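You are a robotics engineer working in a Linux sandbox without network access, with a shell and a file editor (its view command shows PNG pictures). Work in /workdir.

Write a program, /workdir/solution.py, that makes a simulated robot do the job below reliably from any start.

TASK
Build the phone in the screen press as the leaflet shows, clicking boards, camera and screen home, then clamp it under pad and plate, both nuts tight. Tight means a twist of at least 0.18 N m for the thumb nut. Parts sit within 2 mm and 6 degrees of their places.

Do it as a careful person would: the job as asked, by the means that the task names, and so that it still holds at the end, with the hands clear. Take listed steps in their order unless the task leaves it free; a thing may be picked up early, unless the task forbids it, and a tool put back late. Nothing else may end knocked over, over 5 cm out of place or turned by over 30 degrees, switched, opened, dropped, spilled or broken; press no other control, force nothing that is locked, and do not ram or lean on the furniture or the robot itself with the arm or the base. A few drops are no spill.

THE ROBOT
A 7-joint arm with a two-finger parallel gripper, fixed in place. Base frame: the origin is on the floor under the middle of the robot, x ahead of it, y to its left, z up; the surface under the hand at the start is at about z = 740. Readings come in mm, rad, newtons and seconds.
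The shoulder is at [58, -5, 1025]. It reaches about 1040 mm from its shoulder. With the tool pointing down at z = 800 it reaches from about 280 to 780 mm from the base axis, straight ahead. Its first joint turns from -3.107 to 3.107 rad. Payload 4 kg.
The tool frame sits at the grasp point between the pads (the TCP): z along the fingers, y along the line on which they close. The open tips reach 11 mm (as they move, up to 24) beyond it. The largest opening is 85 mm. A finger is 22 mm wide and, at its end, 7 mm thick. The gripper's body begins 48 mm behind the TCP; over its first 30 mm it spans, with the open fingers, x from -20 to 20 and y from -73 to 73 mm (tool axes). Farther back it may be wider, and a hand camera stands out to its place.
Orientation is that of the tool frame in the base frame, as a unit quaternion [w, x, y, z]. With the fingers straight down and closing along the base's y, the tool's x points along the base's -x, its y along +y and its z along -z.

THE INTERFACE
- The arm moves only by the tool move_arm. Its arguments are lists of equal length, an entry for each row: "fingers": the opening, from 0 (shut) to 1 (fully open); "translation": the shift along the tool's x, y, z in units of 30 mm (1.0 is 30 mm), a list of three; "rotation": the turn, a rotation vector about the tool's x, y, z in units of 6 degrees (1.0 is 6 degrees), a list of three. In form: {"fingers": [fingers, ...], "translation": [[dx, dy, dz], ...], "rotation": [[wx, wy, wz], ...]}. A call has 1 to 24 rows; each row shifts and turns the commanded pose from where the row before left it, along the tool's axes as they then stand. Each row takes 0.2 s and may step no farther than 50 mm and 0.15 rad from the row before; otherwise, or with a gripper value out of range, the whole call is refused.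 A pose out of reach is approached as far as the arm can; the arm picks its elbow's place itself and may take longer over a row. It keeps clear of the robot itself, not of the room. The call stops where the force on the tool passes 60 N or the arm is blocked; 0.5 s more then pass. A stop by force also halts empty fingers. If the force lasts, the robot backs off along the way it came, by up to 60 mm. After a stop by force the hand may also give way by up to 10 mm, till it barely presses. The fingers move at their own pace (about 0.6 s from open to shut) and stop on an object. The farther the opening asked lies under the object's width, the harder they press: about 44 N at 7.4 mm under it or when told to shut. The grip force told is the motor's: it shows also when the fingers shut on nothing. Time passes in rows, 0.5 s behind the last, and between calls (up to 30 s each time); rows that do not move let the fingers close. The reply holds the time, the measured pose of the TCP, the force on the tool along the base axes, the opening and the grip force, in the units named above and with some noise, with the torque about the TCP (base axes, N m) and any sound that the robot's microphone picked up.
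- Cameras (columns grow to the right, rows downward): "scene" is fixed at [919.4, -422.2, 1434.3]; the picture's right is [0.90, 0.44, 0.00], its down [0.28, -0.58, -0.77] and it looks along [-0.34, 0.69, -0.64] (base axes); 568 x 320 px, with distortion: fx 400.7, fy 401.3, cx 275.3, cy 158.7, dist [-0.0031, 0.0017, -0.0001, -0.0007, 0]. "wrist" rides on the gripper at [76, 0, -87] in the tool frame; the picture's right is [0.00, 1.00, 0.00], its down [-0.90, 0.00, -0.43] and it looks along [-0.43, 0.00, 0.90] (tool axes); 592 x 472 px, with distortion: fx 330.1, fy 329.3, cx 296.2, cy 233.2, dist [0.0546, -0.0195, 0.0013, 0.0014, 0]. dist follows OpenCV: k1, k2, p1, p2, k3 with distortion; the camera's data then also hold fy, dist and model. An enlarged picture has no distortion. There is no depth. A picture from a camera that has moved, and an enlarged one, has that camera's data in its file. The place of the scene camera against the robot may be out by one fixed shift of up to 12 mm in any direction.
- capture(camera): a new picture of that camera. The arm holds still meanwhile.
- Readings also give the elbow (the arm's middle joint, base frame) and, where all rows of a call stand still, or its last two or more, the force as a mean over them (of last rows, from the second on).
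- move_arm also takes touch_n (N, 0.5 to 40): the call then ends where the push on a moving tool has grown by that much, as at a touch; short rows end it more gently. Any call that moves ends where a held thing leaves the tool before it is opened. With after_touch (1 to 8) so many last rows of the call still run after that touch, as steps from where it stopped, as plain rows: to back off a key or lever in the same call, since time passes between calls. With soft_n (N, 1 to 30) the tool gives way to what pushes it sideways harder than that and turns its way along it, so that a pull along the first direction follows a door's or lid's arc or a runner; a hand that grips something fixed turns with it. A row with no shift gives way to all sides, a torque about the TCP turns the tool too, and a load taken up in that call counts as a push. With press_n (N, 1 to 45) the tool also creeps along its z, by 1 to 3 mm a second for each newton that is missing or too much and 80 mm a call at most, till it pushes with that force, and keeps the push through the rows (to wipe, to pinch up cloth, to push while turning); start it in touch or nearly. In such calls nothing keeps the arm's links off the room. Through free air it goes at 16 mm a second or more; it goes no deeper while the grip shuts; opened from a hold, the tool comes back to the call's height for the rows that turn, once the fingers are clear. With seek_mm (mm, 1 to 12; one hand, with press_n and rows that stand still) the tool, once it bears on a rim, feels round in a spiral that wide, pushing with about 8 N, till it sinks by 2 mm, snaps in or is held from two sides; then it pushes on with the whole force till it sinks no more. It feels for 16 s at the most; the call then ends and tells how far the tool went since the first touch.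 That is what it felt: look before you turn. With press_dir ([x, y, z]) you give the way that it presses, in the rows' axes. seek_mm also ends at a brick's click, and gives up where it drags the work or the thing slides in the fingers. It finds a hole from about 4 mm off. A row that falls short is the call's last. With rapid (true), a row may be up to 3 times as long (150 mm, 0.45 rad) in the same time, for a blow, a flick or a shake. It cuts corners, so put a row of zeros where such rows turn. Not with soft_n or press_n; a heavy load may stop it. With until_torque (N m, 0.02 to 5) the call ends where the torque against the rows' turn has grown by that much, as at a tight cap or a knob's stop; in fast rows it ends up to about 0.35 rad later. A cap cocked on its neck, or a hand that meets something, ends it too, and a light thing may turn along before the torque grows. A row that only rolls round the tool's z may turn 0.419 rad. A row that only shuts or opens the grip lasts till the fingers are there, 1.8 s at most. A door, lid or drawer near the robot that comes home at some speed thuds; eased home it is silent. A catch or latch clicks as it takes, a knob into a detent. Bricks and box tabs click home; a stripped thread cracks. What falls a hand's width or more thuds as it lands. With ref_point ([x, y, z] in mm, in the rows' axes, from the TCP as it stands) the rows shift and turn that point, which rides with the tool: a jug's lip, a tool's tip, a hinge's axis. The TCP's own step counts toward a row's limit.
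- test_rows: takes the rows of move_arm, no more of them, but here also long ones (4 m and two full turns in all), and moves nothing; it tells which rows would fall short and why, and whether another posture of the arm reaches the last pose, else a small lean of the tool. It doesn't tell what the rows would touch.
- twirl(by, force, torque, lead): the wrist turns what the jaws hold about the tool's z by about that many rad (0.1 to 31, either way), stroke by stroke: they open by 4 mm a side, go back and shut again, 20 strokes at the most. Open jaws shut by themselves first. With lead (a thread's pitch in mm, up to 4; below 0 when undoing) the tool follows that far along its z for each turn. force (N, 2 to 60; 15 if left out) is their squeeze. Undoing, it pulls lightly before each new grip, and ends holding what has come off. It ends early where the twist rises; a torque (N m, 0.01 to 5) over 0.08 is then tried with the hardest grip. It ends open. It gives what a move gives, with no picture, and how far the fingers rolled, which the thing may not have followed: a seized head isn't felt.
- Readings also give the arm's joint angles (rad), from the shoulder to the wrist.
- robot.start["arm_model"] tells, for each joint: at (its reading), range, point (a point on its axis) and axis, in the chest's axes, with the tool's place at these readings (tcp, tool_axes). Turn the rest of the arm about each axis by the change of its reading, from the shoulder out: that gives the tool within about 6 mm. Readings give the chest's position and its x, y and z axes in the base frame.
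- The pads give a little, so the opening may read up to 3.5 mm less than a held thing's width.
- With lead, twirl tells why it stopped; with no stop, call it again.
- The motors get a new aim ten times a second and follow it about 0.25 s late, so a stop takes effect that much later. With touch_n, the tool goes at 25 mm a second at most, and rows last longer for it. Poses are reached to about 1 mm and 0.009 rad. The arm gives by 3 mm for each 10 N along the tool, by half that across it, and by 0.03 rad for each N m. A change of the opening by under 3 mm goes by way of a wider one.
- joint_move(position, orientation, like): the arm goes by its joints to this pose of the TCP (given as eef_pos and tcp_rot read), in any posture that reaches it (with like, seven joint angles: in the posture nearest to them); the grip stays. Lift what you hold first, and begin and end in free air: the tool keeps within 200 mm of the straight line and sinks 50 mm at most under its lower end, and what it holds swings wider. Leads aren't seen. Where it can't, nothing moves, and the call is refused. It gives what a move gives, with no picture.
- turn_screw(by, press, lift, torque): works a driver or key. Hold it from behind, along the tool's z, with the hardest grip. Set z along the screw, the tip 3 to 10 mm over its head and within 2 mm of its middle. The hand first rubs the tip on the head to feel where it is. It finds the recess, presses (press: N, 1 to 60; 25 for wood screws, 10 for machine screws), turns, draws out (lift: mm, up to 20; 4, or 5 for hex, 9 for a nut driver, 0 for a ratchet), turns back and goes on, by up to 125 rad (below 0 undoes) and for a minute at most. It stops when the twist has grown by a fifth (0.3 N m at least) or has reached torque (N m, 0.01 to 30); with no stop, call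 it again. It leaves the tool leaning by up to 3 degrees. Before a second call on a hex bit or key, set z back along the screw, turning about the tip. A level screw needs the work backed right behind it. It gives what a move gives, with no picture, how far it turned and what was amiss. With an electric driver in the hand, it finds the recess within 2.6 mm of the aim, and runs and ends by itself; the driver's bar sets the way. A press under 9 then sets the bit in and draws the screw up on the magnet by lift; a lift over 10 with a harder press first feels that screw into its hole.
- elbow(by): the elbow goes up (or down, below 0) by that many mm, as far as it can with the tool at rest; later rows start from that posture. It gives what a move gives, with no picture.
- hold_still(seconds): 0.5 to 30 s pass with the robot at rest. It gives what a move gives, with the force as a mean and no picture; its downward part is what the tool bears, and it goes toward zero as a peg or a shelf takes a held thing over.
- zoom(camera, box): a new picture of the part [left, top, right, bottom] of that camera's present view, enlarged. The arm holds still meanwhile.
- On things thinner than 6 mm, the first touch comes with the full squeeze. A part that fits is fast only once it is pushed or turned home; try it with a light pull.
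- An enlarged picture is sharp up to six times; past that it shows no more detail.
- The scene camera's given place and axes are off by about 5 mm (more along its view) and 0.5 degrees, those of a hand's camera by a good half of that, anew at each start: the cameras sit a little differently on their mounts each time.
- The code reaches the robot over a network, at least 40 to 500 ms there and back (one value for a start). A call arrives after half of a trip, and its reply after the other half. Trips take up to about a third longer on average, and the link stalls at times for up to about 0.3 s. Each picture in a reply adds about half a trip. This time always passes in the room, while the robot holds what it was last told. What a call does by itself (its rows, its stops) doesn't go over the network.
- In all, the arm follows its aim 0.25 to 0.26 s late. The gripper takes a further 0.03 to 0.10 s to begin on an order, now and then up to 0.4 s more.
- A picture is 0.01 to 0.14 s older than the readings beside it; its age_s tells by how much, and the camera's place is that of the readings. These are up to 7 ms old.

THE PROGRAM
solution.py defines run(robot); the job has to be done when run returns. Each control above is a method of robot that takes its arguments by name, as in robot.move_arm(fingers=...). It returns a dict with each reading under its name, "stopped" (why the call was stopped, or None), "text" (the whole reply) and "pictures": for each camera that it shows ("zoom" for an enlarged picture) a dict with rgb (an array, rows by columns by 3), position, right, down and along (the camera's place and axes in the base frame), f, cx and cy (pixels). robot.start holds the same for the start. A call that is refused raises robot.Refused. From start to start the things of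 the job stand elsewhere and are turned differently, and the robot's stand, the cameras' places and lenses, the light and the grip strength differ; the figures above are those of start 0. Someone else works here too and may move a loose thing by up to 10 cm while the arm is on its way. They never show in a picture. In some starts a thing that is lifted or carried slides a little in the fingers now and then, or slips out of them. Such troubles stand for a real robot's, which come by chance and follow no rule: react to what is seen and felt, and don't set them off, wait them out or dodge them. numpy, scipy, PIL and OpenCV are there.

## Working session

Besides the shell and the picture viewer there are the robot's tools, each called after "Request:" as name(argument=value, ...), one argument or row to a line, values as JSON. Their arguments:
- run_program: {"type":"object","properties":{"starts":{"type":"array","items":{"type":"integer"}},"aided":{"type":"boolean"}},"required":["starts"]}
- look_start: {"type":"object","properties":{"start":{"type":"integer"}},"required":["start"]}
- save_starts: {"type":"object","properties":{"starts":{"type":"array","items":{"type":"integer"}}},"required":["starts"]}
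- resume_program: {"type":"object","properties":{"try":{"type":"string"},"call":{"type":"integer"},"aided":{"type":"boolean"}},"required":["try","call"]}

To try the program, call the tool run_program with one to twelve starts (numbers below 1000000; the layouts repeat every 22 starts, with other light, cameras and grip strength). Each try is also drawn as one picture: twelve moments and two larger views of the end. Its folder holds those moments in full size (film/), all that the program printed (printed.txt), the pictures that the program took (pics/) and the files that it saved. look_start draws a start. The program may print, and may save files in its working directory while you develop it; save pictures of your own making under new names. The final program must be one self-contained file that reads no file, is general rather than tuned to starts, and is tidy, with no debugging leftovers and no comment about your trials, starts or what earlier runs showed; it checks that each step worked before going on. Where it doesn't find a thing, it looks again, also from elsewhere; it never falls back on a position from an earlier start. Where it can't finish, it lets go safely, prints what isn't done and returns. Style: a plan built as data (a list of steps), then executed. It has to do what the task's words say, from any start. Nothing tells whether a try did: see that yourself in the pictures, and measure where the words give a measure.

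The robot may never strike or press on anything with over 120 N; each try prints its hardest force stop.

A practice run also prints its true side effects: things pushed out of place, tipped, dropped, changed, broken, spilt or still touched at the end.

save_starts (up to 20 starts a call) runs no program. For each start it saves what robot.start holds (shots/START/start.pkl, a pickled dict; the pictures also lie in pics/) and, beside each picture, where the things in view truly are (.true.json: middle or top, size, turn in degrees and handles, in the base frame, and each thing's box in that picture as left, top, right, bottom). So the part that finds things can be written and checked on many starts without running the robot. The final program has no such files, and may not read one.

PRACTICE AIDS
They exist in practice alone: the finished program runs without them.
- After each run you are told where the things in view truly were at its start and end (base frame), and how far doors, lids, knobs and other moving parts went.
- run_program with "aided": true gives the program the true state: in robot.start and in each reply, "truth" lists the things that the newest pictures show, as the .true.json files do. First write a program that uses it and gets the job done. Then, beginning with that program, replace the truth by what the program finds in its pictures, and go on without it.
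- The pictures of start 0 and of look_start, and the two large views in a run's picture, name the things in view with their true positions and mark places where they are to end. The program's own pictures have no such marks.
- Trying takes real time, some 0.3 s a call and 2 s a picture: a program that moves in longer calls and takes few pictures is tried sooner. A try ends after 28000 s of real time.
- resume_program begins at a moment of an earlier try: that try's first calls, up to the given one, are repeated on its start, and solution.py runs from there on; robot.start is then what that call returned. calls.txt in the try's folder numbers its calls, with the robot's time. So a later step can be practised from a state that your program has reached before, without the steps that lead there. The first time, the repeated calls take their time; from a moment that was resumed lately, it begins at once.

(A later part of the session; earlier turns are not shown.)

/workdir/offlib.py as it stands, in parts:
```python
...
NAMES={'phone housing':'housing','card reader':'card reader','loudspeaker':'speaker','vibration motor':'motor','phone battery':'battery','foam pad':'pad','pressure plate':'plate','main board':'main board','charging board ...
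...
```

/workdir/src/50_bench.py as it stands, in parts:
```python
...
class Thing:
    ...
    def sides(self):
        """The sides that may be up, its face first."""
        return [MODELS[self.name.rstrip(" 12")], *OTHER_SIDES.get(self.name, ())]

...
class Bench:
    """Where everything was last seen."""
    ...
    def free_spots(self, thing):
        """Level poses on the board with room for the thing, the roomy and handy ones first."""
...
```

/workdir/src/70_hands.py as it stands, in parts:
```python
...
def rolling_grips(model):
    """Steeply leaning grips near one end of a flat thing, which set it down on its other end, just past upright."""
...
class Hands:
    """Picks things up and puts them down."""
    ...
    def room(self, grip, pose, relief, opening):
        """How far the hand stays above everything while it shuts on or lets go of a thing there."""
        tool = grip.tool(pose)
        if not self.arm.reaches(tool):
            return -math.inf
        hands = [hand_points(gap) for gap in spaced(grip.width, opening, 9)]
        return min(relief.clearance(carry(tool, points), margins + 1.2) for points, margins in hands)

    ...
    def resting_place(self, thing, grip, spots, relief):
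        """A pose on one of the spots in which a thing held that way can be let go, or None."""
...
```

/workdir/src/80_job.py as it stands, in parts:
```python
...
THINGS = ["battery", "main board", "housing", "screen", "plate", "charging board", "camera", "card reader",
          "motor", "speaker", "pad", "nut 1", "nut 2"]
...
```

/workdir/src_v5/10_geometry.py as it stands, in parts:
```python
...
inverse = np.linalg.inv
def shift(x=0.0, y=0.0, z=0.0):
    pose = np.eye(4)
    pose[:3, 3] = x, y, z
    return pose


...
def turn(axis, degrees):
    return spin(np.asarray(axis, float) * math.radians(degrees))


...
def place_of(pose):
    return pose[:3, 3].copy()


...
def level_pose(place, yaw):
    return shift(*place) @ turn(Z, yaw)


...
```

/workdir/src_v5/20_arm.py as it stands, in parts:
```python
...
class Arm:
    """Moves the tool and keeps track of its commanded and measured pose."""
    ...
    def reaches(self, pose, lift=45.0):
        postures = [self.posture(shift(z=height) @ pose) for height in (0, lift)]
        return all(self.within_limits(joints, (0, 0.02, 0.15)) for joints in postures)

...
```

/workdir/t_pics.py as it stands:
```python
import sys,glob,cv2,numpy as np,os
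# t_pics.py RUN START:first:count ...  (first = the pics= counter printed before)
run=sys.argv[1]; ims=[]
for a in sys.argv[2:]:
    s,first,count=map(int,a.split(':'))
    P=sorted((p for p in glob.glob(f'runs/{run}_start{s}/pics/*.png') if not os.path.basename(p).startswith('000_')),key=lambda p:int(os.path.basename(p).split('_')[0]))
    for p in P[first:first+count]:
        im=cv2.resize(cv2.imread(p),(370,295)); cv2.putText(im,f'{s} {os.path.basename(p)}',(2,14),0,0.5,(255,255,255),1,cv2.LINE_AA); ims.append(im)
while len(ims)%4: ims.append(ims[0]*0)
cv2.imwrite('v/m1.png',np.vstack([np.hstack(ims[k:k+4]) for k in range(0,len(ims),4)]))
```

View /workdir/v/m1.png

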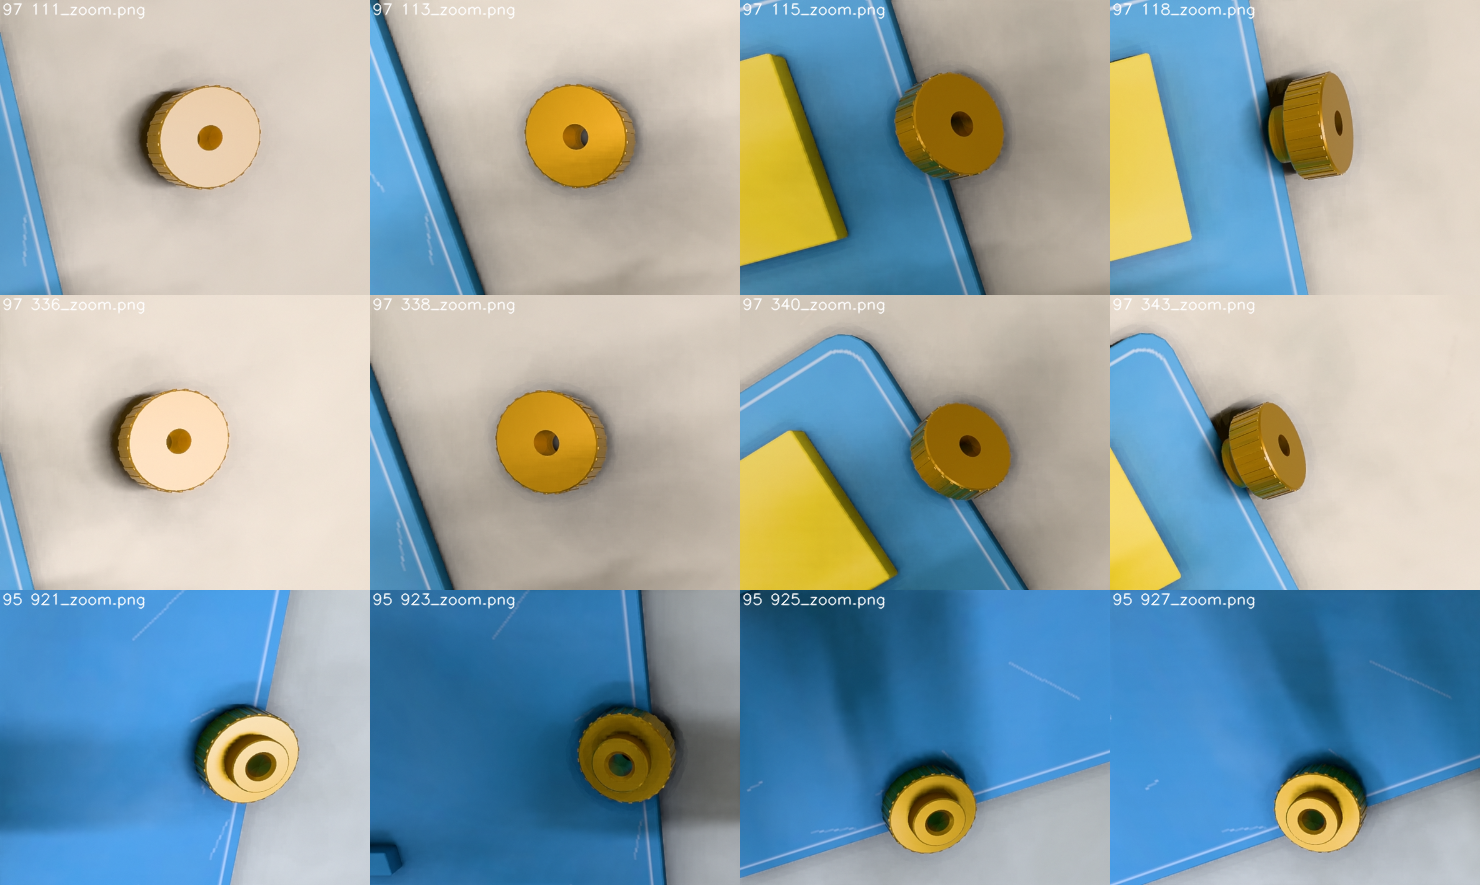

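```bash
cd /workdir; sed -n '/^class Nut/,/^MODELS/p' src/30_models.py; sed -n '/^class Model/,/^class Nut/p' src/30_models.py; sed -n '/^BLOCKS/,/^}/p' src/30_models.py; cat offlib.py | head -50
```

```text
class Nut(Model):
    """A knurled head on a collar; it may lie any way up."""

    DRUMS = ((13.2, 6.0, 16.0), (8.0, 0.0, 6.0))
    RIMS = ((13.0, 15.8, 36), (13.0, 6.2, 36), (7.9, 0.1, 24), (3.3, 16.0, 16), (3.3, 0.0, 16))

    def __init__(self):
        super().__init__((26.4, 26.4, 16), [disc(0, 0, 13, 16, "gold")], symmetric=True)

    def drums(self):
        return [np.vstack([circle(radius, z, 20) for z in ends]) for radius, *ends in self.DRUMS]

    def hull(self, step=None):
        return np.vstack(self.drums())

    def edges_seen_from(self, eye, window):
        points = np.vstack([circle(*rim) for rim in self.RIMS])
        tangents = unit(np.cross(Z, points))
        for radius, low, high in self.DRUMS:
            for side in (1, -1):
                flank = side * radius * unit(np.cross(Z, eye))
                points = np.vstack([points, flank + np.outer(spaced(low + 1.5, high - 1.5, 2), Z)])
        tangents = np.vstack([tangents, np.tile(Z, (len(points) - len(tangents), 1))])
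        sight = unit(eye - points)
        path = points[:, None] + np.arange(1.0, 30)[:, None] * sight[:, None]
        hidden = np.any([(np.hypot(path[..., 0], path[..., 1]) < radius - 0.3) & (path[..., 2] > low)
                         & (path[..., 2] < high) for radius, low, high in self.DRUMS], axis=(0, 2))
        normals = np.cross(tangents, sight)
        use = ~hidden & (np.linalg.norm(normals, axis=1) > 0.45)
        return dict(point=points[use], tangent=tangents[use], normal=unit(normals[use]),
                    length=np.full(use.sum(), 1.5), contrast=np.zeros(use.sum()))


NONE = math.nan
BOARD_THICKNESS = 6.0
PRESS_TOP = 20.0
BRACKET_TOP = 24.0
STUD_X, STUD_TOP = 82.0, 54.0
FLOOR, RIB_TOP, RIM_TOP = 2.0, 4.3, 5.3
PART_HEIGHT = 5.0
LEAFLET = (420.0, 306.0)

BRACKETS = [(tuple(sorted((sx * xs[0], sx * xs[1]))), tuple(sorted((sy * ys[0], sy * ys[1]))))
            for sx in (1, -1) for sy in (1, -1) for xs, ys in (((43.8, 69.8), (30.1, 35.8)), ((64.1, 69.8), (9.8, 35.8)))]

WALLS = [((-64, 64), (-30, -28)), ((-64, 64), (28, 30)), ((-64, -60), (-30, 30)), ((60, 64), (-30, 30))]
RIBS = [((-39.6, -38.8), (-27, 27)), ((22.7, 23.5), (-27, 27)), ((41.8, 42.6), (13.5, 27)),
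        ((-59, -40.5), (13.55, 14.35)), ((-59, -40.5), (-10.6, -9.8)), ((24.5, 59), (12.05, 12.85))]

# The blocks that the job board has for its parts: middle, half size and height.
BLOCKS = {
    "screen": ((-205, 2), (60, 26), 5),
    "plate": ((0, -90), (93, 22), 7),
    "main board": ((-160, -90), (15.5, 17.5), 7),
    "battery": ((-245, -90), (28, 25.5), 7),
    "charging board": ((140, -95), (7.7, 9), 7),
    "camera": ((190, -95), (6, 5), 7),
    "card reader": ((240, -95), (6.4, 5), 7),
    "speaker": ((165, -40), (7.7, 6), 7),
    "motor": ((215, -40), (7.7, 4.2), 7),
}


MODELS = {
class Model:
    """The size of a thing, with sample points on its edges and colours."""

    def __init__(self, size, faces, symmetric=False, stands_on=None):
        self.size = np.array(size, float)
        self.faces = faces
        self.symmetric = symmetric
        self.radius = math.hypot(*size[:2]) / 2
        self.edges = self.sample_edges()
        self.colours = self.sample_colours(stands_on)

    def sample_edges(self):
        rows = []
        pitch = max(2.0, self.radius / 14)
        for face in self.faces:
            breadth = np.ptp(face.outline, axis=0).min()
            near_z = face.z if face.near_z is None else face.near_z
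            for start, end in zip(face.outline, np.roll(face.outline, -1, axis=0)):
                length = np.linalg.norm(end - start)
                tangent = (end - start) / length
                slanted_corner = len(face.outline) == 8 and 0.1 < abs(tangent[0]) < 0.9 and breadth > 20
                if not face.edges or slanted_corner or length < 1.2 < np.ptp(face.outline, axis=0).max() / 4:
                    continue
                count = max(1, round(length / pitch))
                for u in (np.arange(count) + 0.5) / count:
                    rows.append((*(start + u * (end - start)), face.z, *tangent, 0, tangent[1], -tangent[0], 0,
                                 length / count, face.contrast, breadth, near_z))
        rows = np.array(rows)
        return dict(point=rows[:, 0:3], tangent=rows[:, 3:6], normal=rows[:, 6:9], length=rows[:, 9],
                    contrast=rows[:, 10], breadth=rows[:, 11], near_z=rows[:, 12])

    def edges_seen_from(self, eye, window):
        """The edges that show from there and are coarse enough for a search window that wide."""
        edges = dict(self.edges)
        sight = unit(eye - edges["point"])
        facing = (sight * edges["normal"]).sum(axis=1) > 0.03
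        edges["point"] = np.c_[edges["point"][:, :2], np.where(facing, edges["near_z"], edges["point"][:, 2])]
        use = (~np.isnan(edges["point"][:, 2]) & (sight[:, 2] > 0.25)
               & ((edges["breadth"] > 1.2 * window) | (edges["length"] > 2 * edges["breadth"])))
        return {key: value[use] for key, value in edges.items()}

    def sample_colours(self, stands_on):
        """Groups of (colour, whether it is wanted there, points); the last group lies just outside."""
        half = self.size[:2] / 2
        step = max(0.7, self.radius / 60)
        grid = corners(spaced(-half[0], half[0], step), spaced(-half[1], half[1], step), [0])
        names = np.full(len(grid), "", object)
        inset = min(1.2, self.radius / 14)
        for face in self.faces:
            depth = depth_inside(face.outline, grid)
            names[depth > -inset] = ""
            names[depth > inset] = face.colour or ""
            grid[depth > inset, 2] = face.z
        dice = np.random.default_rng(0)
        groups = [(name, True, dice.permutation(grid[names == name])[:24]) for name in sorted(set(names) - {""})]
        around = half + 3 + self.radius / 30
        ring = corners(spaced(-around[0], around[0], around[0] / 3), spaced(-around[1], around[1], around[1] / 2.5),
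                       [self.size[2] / 2])
        ring = ring[np.isclose(abs(ring[:, :2]), around).any(axis=1)]
        body = self.faces[0].colour
        if stands_on:
            return groups + [(stands_on, True, ring)]
        return groups + ([(body, False, ring)] if body else [])

    def top(self, pose):
        """The box that stands for the thing in a relief."""
        if tilt_of(pose) < 30:
            return pose @ shift(z=self.size[2]), self.size[:2] / 2
        frame = shift(*self.middle(pose)) @ turn(Z, heading_of(pose[:3, 2]))
        points = carry(inverse(frame) @ pose, self.hull())
        return frame @ shift(z=points[:, 2].max()), abs(points[:, :2]).max(axis=0)

    def tops(self, pose):
        return [self.top(pose)]

    def middle(self, pose):
        return carry(pose, (0, 0, self.size[2] / 2))

    def hull(self, step=10.0):
        x, y, z = self.size
        return box_skin(((-x / 2, x / 2), (-y / 2, y / 2), (0, z)), step)


def top_box(frame, xs, ys, z):
    return frame @ shift(np.mean(xs), np.mean(ys), z), (np.ptp(xs) / 2, np.ptp(ys) / 2)


class Housing(Model):
    """A tray, parted into bays by ribs."""

    def tops(self, pose):
        if tilt_of(pose) > 30:
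            return [self.top(pose)]
        return ([top_box(pose, (-64, 64), (-30, 30), FLOOR)] + [top_box(pose, *rib, RIB_TOP) for rib in RIBS]
                + [top_box(pose, *wall, RIM_TOP) for wall in WALLS])


def circle(radius, z, count):
    angles = np.linspace(0, 2 * np.pi, count, endpoint=False)
    return np.c_[radius * np.cos(angles), radius * np.sin(angles), np.full(count, z)]


class Nut(Model):
BLOCKS = {
    "screen": ((-205, 2), (60, 26), 5),
    "plate": ((0, -90), (93, 22), 7),
    "main board": ((-160, -90), (15.5, 17.5), 7),
    "battery": ((-245, -90), (28, 25.5), 7),
    "charging board": ((140, -95), (7.7, 9), 7),
    "camera": ((190, -95), (6, 5), 7),
    "card reader": ((240, -95), (6.4, 5), 7),
    "speaker": ((165, -40), (7.7, 6), 7),
    "motor": ((215, -40), (7.7, 4.2), 7),
}
import glob,pickle
src=''.join(open(f).read() for f in sorted(glob.glob('/workdir/src/[1-9]*.py')))
exec(compile(src,'src','exec'))
np.set_printoptions(precision=2,suppress=True,linewidth=170)
NAMES={'phone housing':'housing','card reader':'card reader','loudspeaker':'speaker','vibration motor':'motor','phone battery':'battery','foam pad':'pad','pressure plate':'plate','main board':'main board','charging board':'charging board','selfie camera':'camera','new screen':'screen','thumb nut':'nut','screen press':'press','blue job board':'board'}
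def note(*a): print(*a)
def mkview(o,mount=np.eye(4),gains=np.ones(3)):
    v=View(list(o['pictures'].values())[0],mount,gains)
    for b in finger_boxes(o['gap'])+[PALM]: v.hide(o['tool'],b,1.5)
    return v
def draw(model,pose,v):
    im=(np.clip(v.rgb,0,1)*255*(0.6+0.4*v.open[...,None])).astype(np.uint8).copy()
    for f in model.faces:
        if f.edges: cv2.polylines(im,[(v.project(carry(pose,np.c_[f.outline,np.full(len(f.outline),f.z)]))*16).astype(np.int32)],True,(255,0,255),1,cv2.LINE_AA,4)
    return im
def save(n,im): cv2.imwrite(n,im[...,::-1])
def desc(model,pose): return f"{model.middle(pose)} yaw {swing_and_yaw(pose)[1]:.1f} tilt {tilt_of(pose):.1f}"
def edge_report(model,items,window=1.3,prior=1.0,minn=6):
    """items: (pose, view). per model edge: offset along the normal and height, for far and near sides"""
    E=model.edges; acc={}
    for pose,v in items:
        t=trace_edges(model,pose,v,window)
        if not t: continue
        n=t['plane']@pose[:3,:3]
        for k,i in enumerate(t['index']):
            f=model.faces[int(E['face'][i])]
            nn=E['normal'][i]
            key=(int(E['face'][i]),(float(round(nn[0],1))+0,float(round(nn[1],1))+0) if len(f.outline)<=8 and len(f.outline)!=8 or f.outline.shape[0]==8 and max(abs(nn))>.99 else 'r',bool(t['facing'][k]))
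            acc.setdefault(key,[]).append((n[k]@nn,n[k][2],t['miss'][k],t['weight'][k],E['point'][i]@nn))
    for key in sorted(acc,key=str):
        a=np.array(acc[key])
        if a[:,3].sum()<minn: continue
        st=robust_step(a[:,:2],a[:,2],a[:,3],0.25,np.array([.1,1/prior**2]),np.zeros(2))
        r=a[:,2]+a[:,:2]@st
        slope=a[:,1]/a[:,0]
        print(f"face {key[0]:2d} n {str(key[1]):12s} {'near' if key[2] else 'far ':4s} at {np.median(a[:,4]):7.2f} out {st[0]:5.2f} dz {st[1]:5.2f} n {a[:,3].sum():5.0f} mad {np.median(abs(r)):.2f} slope {slope.min():.2f}..{slope.max():.2f}")
def views005():
    L=pickle.load(open('runs/005_start0/log.pkl','rb')); c=np.load('corr0.npy'); out=[]
    for o in L:
        p,R=o['tool']; T=shift(*p); T[:3,:3]=R; o['tool']=T; o['gap']=85.6
        out.append(mkview(o,shift(*c[:3])@spin(c[3:])))
    return out

def load010(s):
    L,truth,st=pickle.load(open(f'runs/010_start{s}/log.pkl','rb'))
    gains=white_balance([mkview(o) for o in L if o['tag']=='screen press'])
    vs=[mkview(o,gains=gains) for o in L if o['tag']=='screen press']
    t=[t for t in truth if t['name']=='screen press'][0]
    pose,mount=calibrate(MODELS['press'],shift(t['centre'][0],t['centre'][1],746)@turn(Z,-45),vs)
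    return L,truth,st,pose,mount,gains
```

```bash
cd /workdir; cat > benchlib.py <<'EOF'
from offlib import *
import re
class R0: start=pickle.load(open('shots/0/start.pkl','rb'))
def bench_from(text,leaflet=None):
    b=Bench(THINGS); k=0
    for n,x,y,z,t in re.findall(r'([a-z ]+?) middle \[([-\d.]+), ([-\d.]+), ([-\d.]+)\], turned ([-\d.]+)',text):
        n=NAMES.get(n.strip()); p=np.array([float(x),float(y),float(z)])
        if n is None: continue
        if n=='board': b.board=level_pose((p[0],p[1],740),float(t)); continue
        if n=='nut': k+=1; n=f'nut {k}'
        th=b.things[n]; th.pose=level_pose(p,float(t)); th.pose[2,3]=746 if n=='press' else round(p[2]-th.model.size[2]/2-0.4); th.grounded=True
    b.leaflet=(b.board@shift(30,277,135)@turn(X,60),(200,161))
    return b
T93="phone housing middle [577.0, 414.0, 769.0], turned -45.0 degrees; card reader middle [614.0, 405.0, 771.0], turned -45.0 degrees; loudspeaker middle [637.0, 241.0, 756.0], turned -45.0 degrees; vibration motor middle [672.0, 205.0, 756.0], turned -45.0 degrees; phone battery middle [425.0, 550.0, 758.0], turned -61.0 degrees; foam pad middle [813.0, 204.0, 749.0], turned -140.0 degrees; pressure plate middle [485.0, 322.0, 757.0], turned -45.0 degrees; main board middle [601.0, 378.0, 771.0], turned -46.0 degrees; charging board middle [651.0, 301.0, 749.0], turned -45.0 degrees; selfie camera middle [628.0, 392.0, 771.0], turned -45.0 degrees; new screen middle [405.0, 532.0, 753.0], turned -45.0 degrees; thumb nut middle [853.0, 345.0, 748.0], turned -103.0 degrees; thumb nut middle [717.0, 347.0, 754.0], turned 46.0 degrees; blue job board middle [548.0, 385.0, 746.0], turned -45.0 degrees; screen press middle [576.0, 414.0, 773.0], turned -45.0 degrees"
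T94="phone housing middle [611.0, 378.0, 769.0], turned -45.0 degrees; card reader middle [686.0, 113.0, 756.0], turned -45.0 degrees; loudspeaker middle [672.0, 205.0, 756.0], turned -45.0 degrees; vibration motor middle [707.0, 170.0, 756.0], turned -45.0 degrees; phone battery middle [356.0, 349.0, 746.0], turned 109.0 degrees; foam pad middle [854.0, 256.0, 750.0], turned -137.0 degrees; pressure plate middle [520.0, 286.0, 757.0], turned -45.0 degrees; main board middle [695.0, 258.0, 749.0], turned -135.0 degrees; charging board middle [615.0, 184.0, 756.0], turned -45.0 degrees; selfie camera middle [651.0, 148.0, 756.0], turned -45.0 degrees; new screen middle [440.0, 496.0, 753.0], turned -45.0 degrees; thumb nut middle [709.0, 17.0, 752.0], turned -166.0 degrees; thumb nut middle [673.0, 455.0, 754.0], turned 1.0 degrees; blue job board middle [583.0, 350.0, 746.0], turned -45.0 degrees; screen press middle [612.0, 378.0, 773.0], turned -45.0 degrees"
T91="phone housing middle [576.0, 272.0, 769.0], turned -45.0 degrees; card reader middle [613.0, 264.0, 771.0], turned -45.0 degrees; loudspeaker middle [636.0, 99.0, 756.0], turned -45.0 degrees; vibration motor middle [635.0, 175.0, 752.0], turned -46.0 degrees; phone battery middle [669.0, 159.0, 749.0], turned 135.0 degrees; foam pad middle [747.0, 184.0, 750.0], turned 111.0 degrees; pressure plate middle [484.0, 180.0, 757.0], turned -45.0 degrees; main board middle [600.0, 237.0, 771.0], turned -45.0 degrees; charging board middle [542.0, 309.0, 771.0], turned -46.0 degrees; selfie camera middle [627.0, 251.0, 771.0], turned -45.0 degrees; new screen middle [404.0, 390.0, 753.0], turned -45.0 degrees; thumb nut middle [414.0, 128.0, 748.0], turned -112.0 degrees; thumb nut middle [612.0, -63.0, 748.0], turned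 -162.0 degrees; blue job board middle [548.0, 244.0, 746.0], turned -45.0 degrees; screen press middle [576.0, 272.0, 773.0], turned -45.0 degrees"
EOF
cat > /tmp/d1.py <<'EOF'
from benchlib import *
arm=Arm(R0)
for T,n in ((T93,'charging board'),(T94,'main board')):
    b=bench_from(T); h=Hands(arm,b,None); th=b.things[n]; th.model=th.sides[1]
    relief=b.relief(th); spots=b.free_spots(th)
    print(n,[tuple(place_of(inverse(b.board)@s)[:2].round()) for s in spots][:24:3])
    for g in rolling_grips(th.model):
        tool=g.tool(th.pose)
        print('  reach',arm.reaches(tool),'z',tool[:3,2],'room',round(h.room(g,th.pose,relief,g.opening),1),'rest',h.resting_place(th,g,spots,relief) is not None,'cost',round(g.cost,1))
EOF
PYTHONPATH=. python /tmp/d1.py
```

```text
Traceback (most recent call last):
  File "/tmp/d1.py", line 1, in <module>
    from benchlib import *
  File "/workdir/benchlib.py", line 1, in <module>
    from offlib import *
  File "/workdir/offlib.py", line 3, in <module>
    exec(compile(src,'src','exec'))
    ~~~~^^^^^^^^^^^^^^^^^^^^^^^^^^^
  File "src", line 13, in <module>
ModuleNotFoundError: No module named 'cv2'
```

```bash
cd /workdir; cat > py <<'EOF'
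#!/bin/bash
cd /workdir; OMP_NUM_THREADS=1 OPENBLAS_NUM_THREADS=1 PYTHONPATH=/workdir:$PYTHONPATH exec python "$@"
EOF
chmod +x py; ./py /tmp/d1.py
```

```text
charging board [(np.float64(134.0), np.float64(12.0)), (np.float64(158.0), np.float64(20.0)), (np.float64(262.0), np.float64(-48.0)), (np.float64(134.0), np.float64(40.0)), (np.float64(126.0), np.float64(-12.0)), (np.float64(118.0), np.float64(-36.0)), (np.float64(62.0), np.float64(-36.0)), (np.float64(222.0), np.float64(20.0))]
  reach False z [-0.54 -0.54 -0.64] room -inf rest True cost 0
  reach False z [ 0.48  0.48 -0.73] room -inf rest True cost 0
  reach False z [ 0.54  0.54 -0.64] room -inf rest True cost 0
  reach False z [-0.48 -0.48 -0.73] room -inf rest True cost 0
  reach False z [-0.54  0.54 -0.64] room -inf rest True cost 0.5
  reach True z [ 0.54 -0.54 -0.64] room -26.5 rest True cost 0.5
  reach True z [ 0.48 -0.48 -0.73] room -21.5 rest True cost 2.4
  reach False z [-0.48  0.48 -0.73] room -inf rest True cost 2.4
main board [(np.float64(146.0), np.float64(12.0)), (np.float64(166.0), np.float64(28.0)), (np.float64(142.0), np.float64(44.0)), (np.float64(-146.0), np.float64(76.0)), (np.float64(-142.0), np.float64(80.0)), (np.float64(262.0), np.float64(-52.0)), (np.float64(-202.0), np.float64(76.0)), (np.float64(126.0), np.float64(-4.0))]
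  reach False z [ 0.54  0.54 -0.64] room -inf rest True cost 0
  reach False z [-0.48 -0.48 -0.73] room -inf rest True cost 0
  reach False z [-0.54  0.54 -0.64] room -inf rest True cost 0
  reach True z [ 0.48 -0.48 -0.73] room -21.5 rest True cost 0
  reach False z [-0.54 -0.54 -0.64] room -inf rest True cost 0
  reach False z [ 0.48  0.48 -0.73] room -inf rest True cost 0
  reach True z [ 0.54 -0.54 -0.64] room -26.5 rest True cost 0
  reach False z [-0.48  0.48 -0.73] room -inf rest True cost 0
```

```bash
cd /workdir; python t_pics.py 025 91:90:2 91:96:2 91:119:4
```

```text
(no output)
```

View /workdir/v/m1.png

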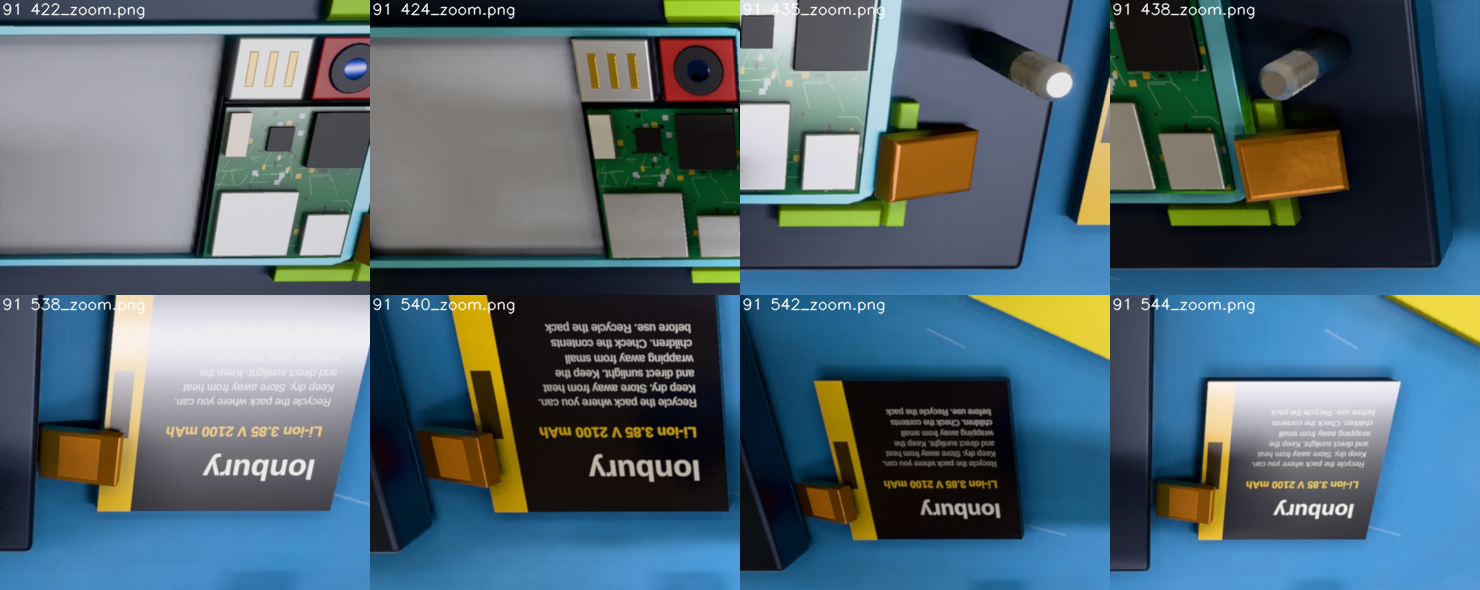

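```bash
cd /workdir; sed -n '50,200p' offlib.py; cat droplib.py; ls runs/025_start95/pics | sed -n 440,450p; cat runs/025_start95/pics/925_zoom.json | head -c 900
```

```text
    return L,truth,st,pose,mount,gains
def load017(s):
    L,truth,st=pickle.load(open(f'runs/017_start{s}/log.pkl','rb'))
    gains=white_balance([mkview(o) for o in L])
    return [mkview(o,gains=gains) for o in L],truth,st

import json,os
from PIL import Image
def load_pic(path):
    d=json.load(open(path[:-4]+'.json')); d['rgb']=np.array(Image.open(path).convert('RGB')); return d
def camera_offset(s):
    st=pickle.load(open(f'/workdir/shots/{s}/start.pkl','rb')); w,x,y,z=st['tcp_rot']
    T=shift(*st['eef_pos']); T[:3,:3]=Rotation.from_quat([x,y,z,w]).as_matrix()
    return inverse(T)@View(st['pictures']['wrist']).told
def run_view(path,cam,mount=np.eye(4),gains=np.ones(3),gap=85.6):
    v=View(load_pic(path),mount,gains); v.tool=v.told@inverse(cam); v.path=path
    for b in finger_boxes(gap)+[PALM]: v.hide(v.tool,b,0.4)
    return v
def truth_pose(t,model):
    return level_pose(np.array(t['centre'])-Z*model.size[2]/2,t['yaw'])
def first_phase(run,s):
    """calibration views, press z, and (name, pair of paths) for the first looks"""
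    d=f'/workdir/runs/{run}_start{s}'; cam=camera_offset(s)
    L=open(d+'/printed.txt').read().split('== seat')[0].split('\n')
    zs=sorted(glob.glob(d+'/pics/*_zoom.png'),key=lambda p:int(os.path.basename(p).split('_')[0]))
    ws=sorted(glob.glob(d+'/pics/*_wrist.png'),key=lambda p:int(os.path.basename(p).split('_')[0]))
    gains=white_balance([View(load_pic(p)) for p in ws[-7:]])
    P=[l for l in L if l.startswith('press [')]; f=lambda l:[float(x) for x in re.findall(r'-?\d+\.\d*',l)]
    p0=f(P[0]); p1=f(P[1])
    looks=[re.match(r'  look (.*) q ',l)[1] for l in L if l.startswith('  look')]
    return dict(cam=cam,gains=gains,calib=zs[:6],press0=level_pose((p0[0],p0[1],p1[2]),p0[3]),line=P[1],
                looks=[(n,zs[6+2*k:8+2*k]) for k,n in enumerate(looks)],truth=pickle.load(open(f'/workdir/runs/017_start{s}/log.pkl','rb'))[1])
RUNS=[('018',4),('018',0),('018',2)]+[('019',s) for s in (1,2,3,5,6,7,8,9)]+[('020',s) for s in (0,3,4,6,7,8)]
def look_cases():
    """(run,start,name,paths,cam,mount,gains,truth item, all truth)"""
    if os.path.exists('/workdir/cases.pkl'): return pickle.load(open('/workdir/cases.pkl','rb'))
    out=[]
    for run,s in RUNS:
        d=first_phase(run,s); views=[run_view(p,d['cam'],np.eye(4),d['gains']) for p in d['calib']]
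        pose,mount=calibrate(MODELS['press'],d['press0'],views)
        for name,paths in d['looks']:
            vs=[run_view(p,d['cam'],mount,d['gains']) for p in paths]
            c=crossing([v.eye for v in vs],[v.rays(np.array(v.raw.shape[1::-1])/2)[0] for v in vs])
            T=[t for t in d['truth'] if NAMES.get(t['name'])==name.rstrip(' 12')]
            if not T: continue
            t=min(T,key=lambda t:np.linalg.norm(c-t['centre']))
            if np.linalg.norm((c-t['centre'])[:2])<20: out.append((run,s,name.rstrip(' 12'),paths,d['cam'],mount,d['gains'],t,c))
    pickle.dump(out,open('/workdir/cases.pkl','wb')); return out
def indexed(run,s):
    """log lines with their zoom pictures"""
    d=f'/workdir/runs/{run}_start{s}'
    zs=sorted(glob.glob(d+'/pics/*_zoom.png'),key=lambda p:int(os.path.basename(p).split('_')[0]))
    k=6; out=[]; step=None
    for l in open(d+'/printed.txt'):
        if l.startswith('=='): step=l[3:].split(' t=')[0]
        for key,n in (('  look',2),('  pick',1),('   gauge',1),('   base',1),('  review',2),('   nut on stud',2),('  comb',2)):
            if l.startswith(key): out.append((step,l.strip(),zs[k:k+n])); k+=n
    return out,k,len(zs)
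_mounts={}
def mount_of(run,s):
    for c in look_cases():
        if c[:2]==(run,s): return c[4:7]
from offlib import *
import time
def unpack(d,mount,gains):
    t=d['told']; v=View(dict(rgb=cv2.imdecode(d['png'],1),f=d['f'][0],fy=d['f'][1],cx=d['c'][0],cy=d['c'][1],position=t[:3,3],right=t[:3,0],down=t[:3,1],along=t[:3,2]),mount,gains)
    v.open=cv2.imdecode(d['open'],0).astype(np.float32); return v
def drop_cases():
    out=[]
    for f in sorted(glob.glob('/workdir/runs/023_*/drops.pkl')):
        for c in pickle.load(open(f,'rb')): c['start']=f.split('start')[1].split('/')[0]; out.append(c)
    for k,c in enumerate(out): c['k']=k
    return out
def views_of(c): return [unpack(d,c['mount'],c['gains']) for d in c['views']]
def sheet(ims,cols,name='v/m1.png'):
    ims=list(ims)
    while len(ims)%cols: ims.append(ims[0]*0)
    save(name,np.vstack([np.hstack(ims[k:k+cols]) for k in range(0,len(ims),cols)]))
def crop(v,im,c,size=200,r=None):
    p=v.project(np.array(c['truth']['centre'],float)); r=int((r or MODELS[c['name']].radius*1.25+4)/v.pixel_size(np.array(c['truth']['centre'])))
    im=cv2.resize(cv2.getRectSubPix(im,(2*r,2*r),tuple(map(float,p))),(size,size),interpolation=cv2.INTER_AREA)
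    cv2.putText(im,f"{c['k']} {c['name'][:6]} {c['truth']['tilt']}",(2,12),0,0.45,(255,255,255),1,cv2.LINE_AA); return im
688_zoom.png
690_zoom.json
690_zoom.png
693_zoom.json
693_zoom.png
706_zoom.json
706_zoom.png
708_zoom.json
708_zoom.png
711_zoom.json
711_zoom.png
{"position": [599.8, 201.8, 923.7], "right": [0.9079, 0.4192, 0.0006], "down": [0.3773, -0.8177, 0.4346], "along": [0.1827, -0.3944, -0.9007], "f": 918.8, "cx": -32.5, "cy": 418.2, "age_s": 0.093}
```

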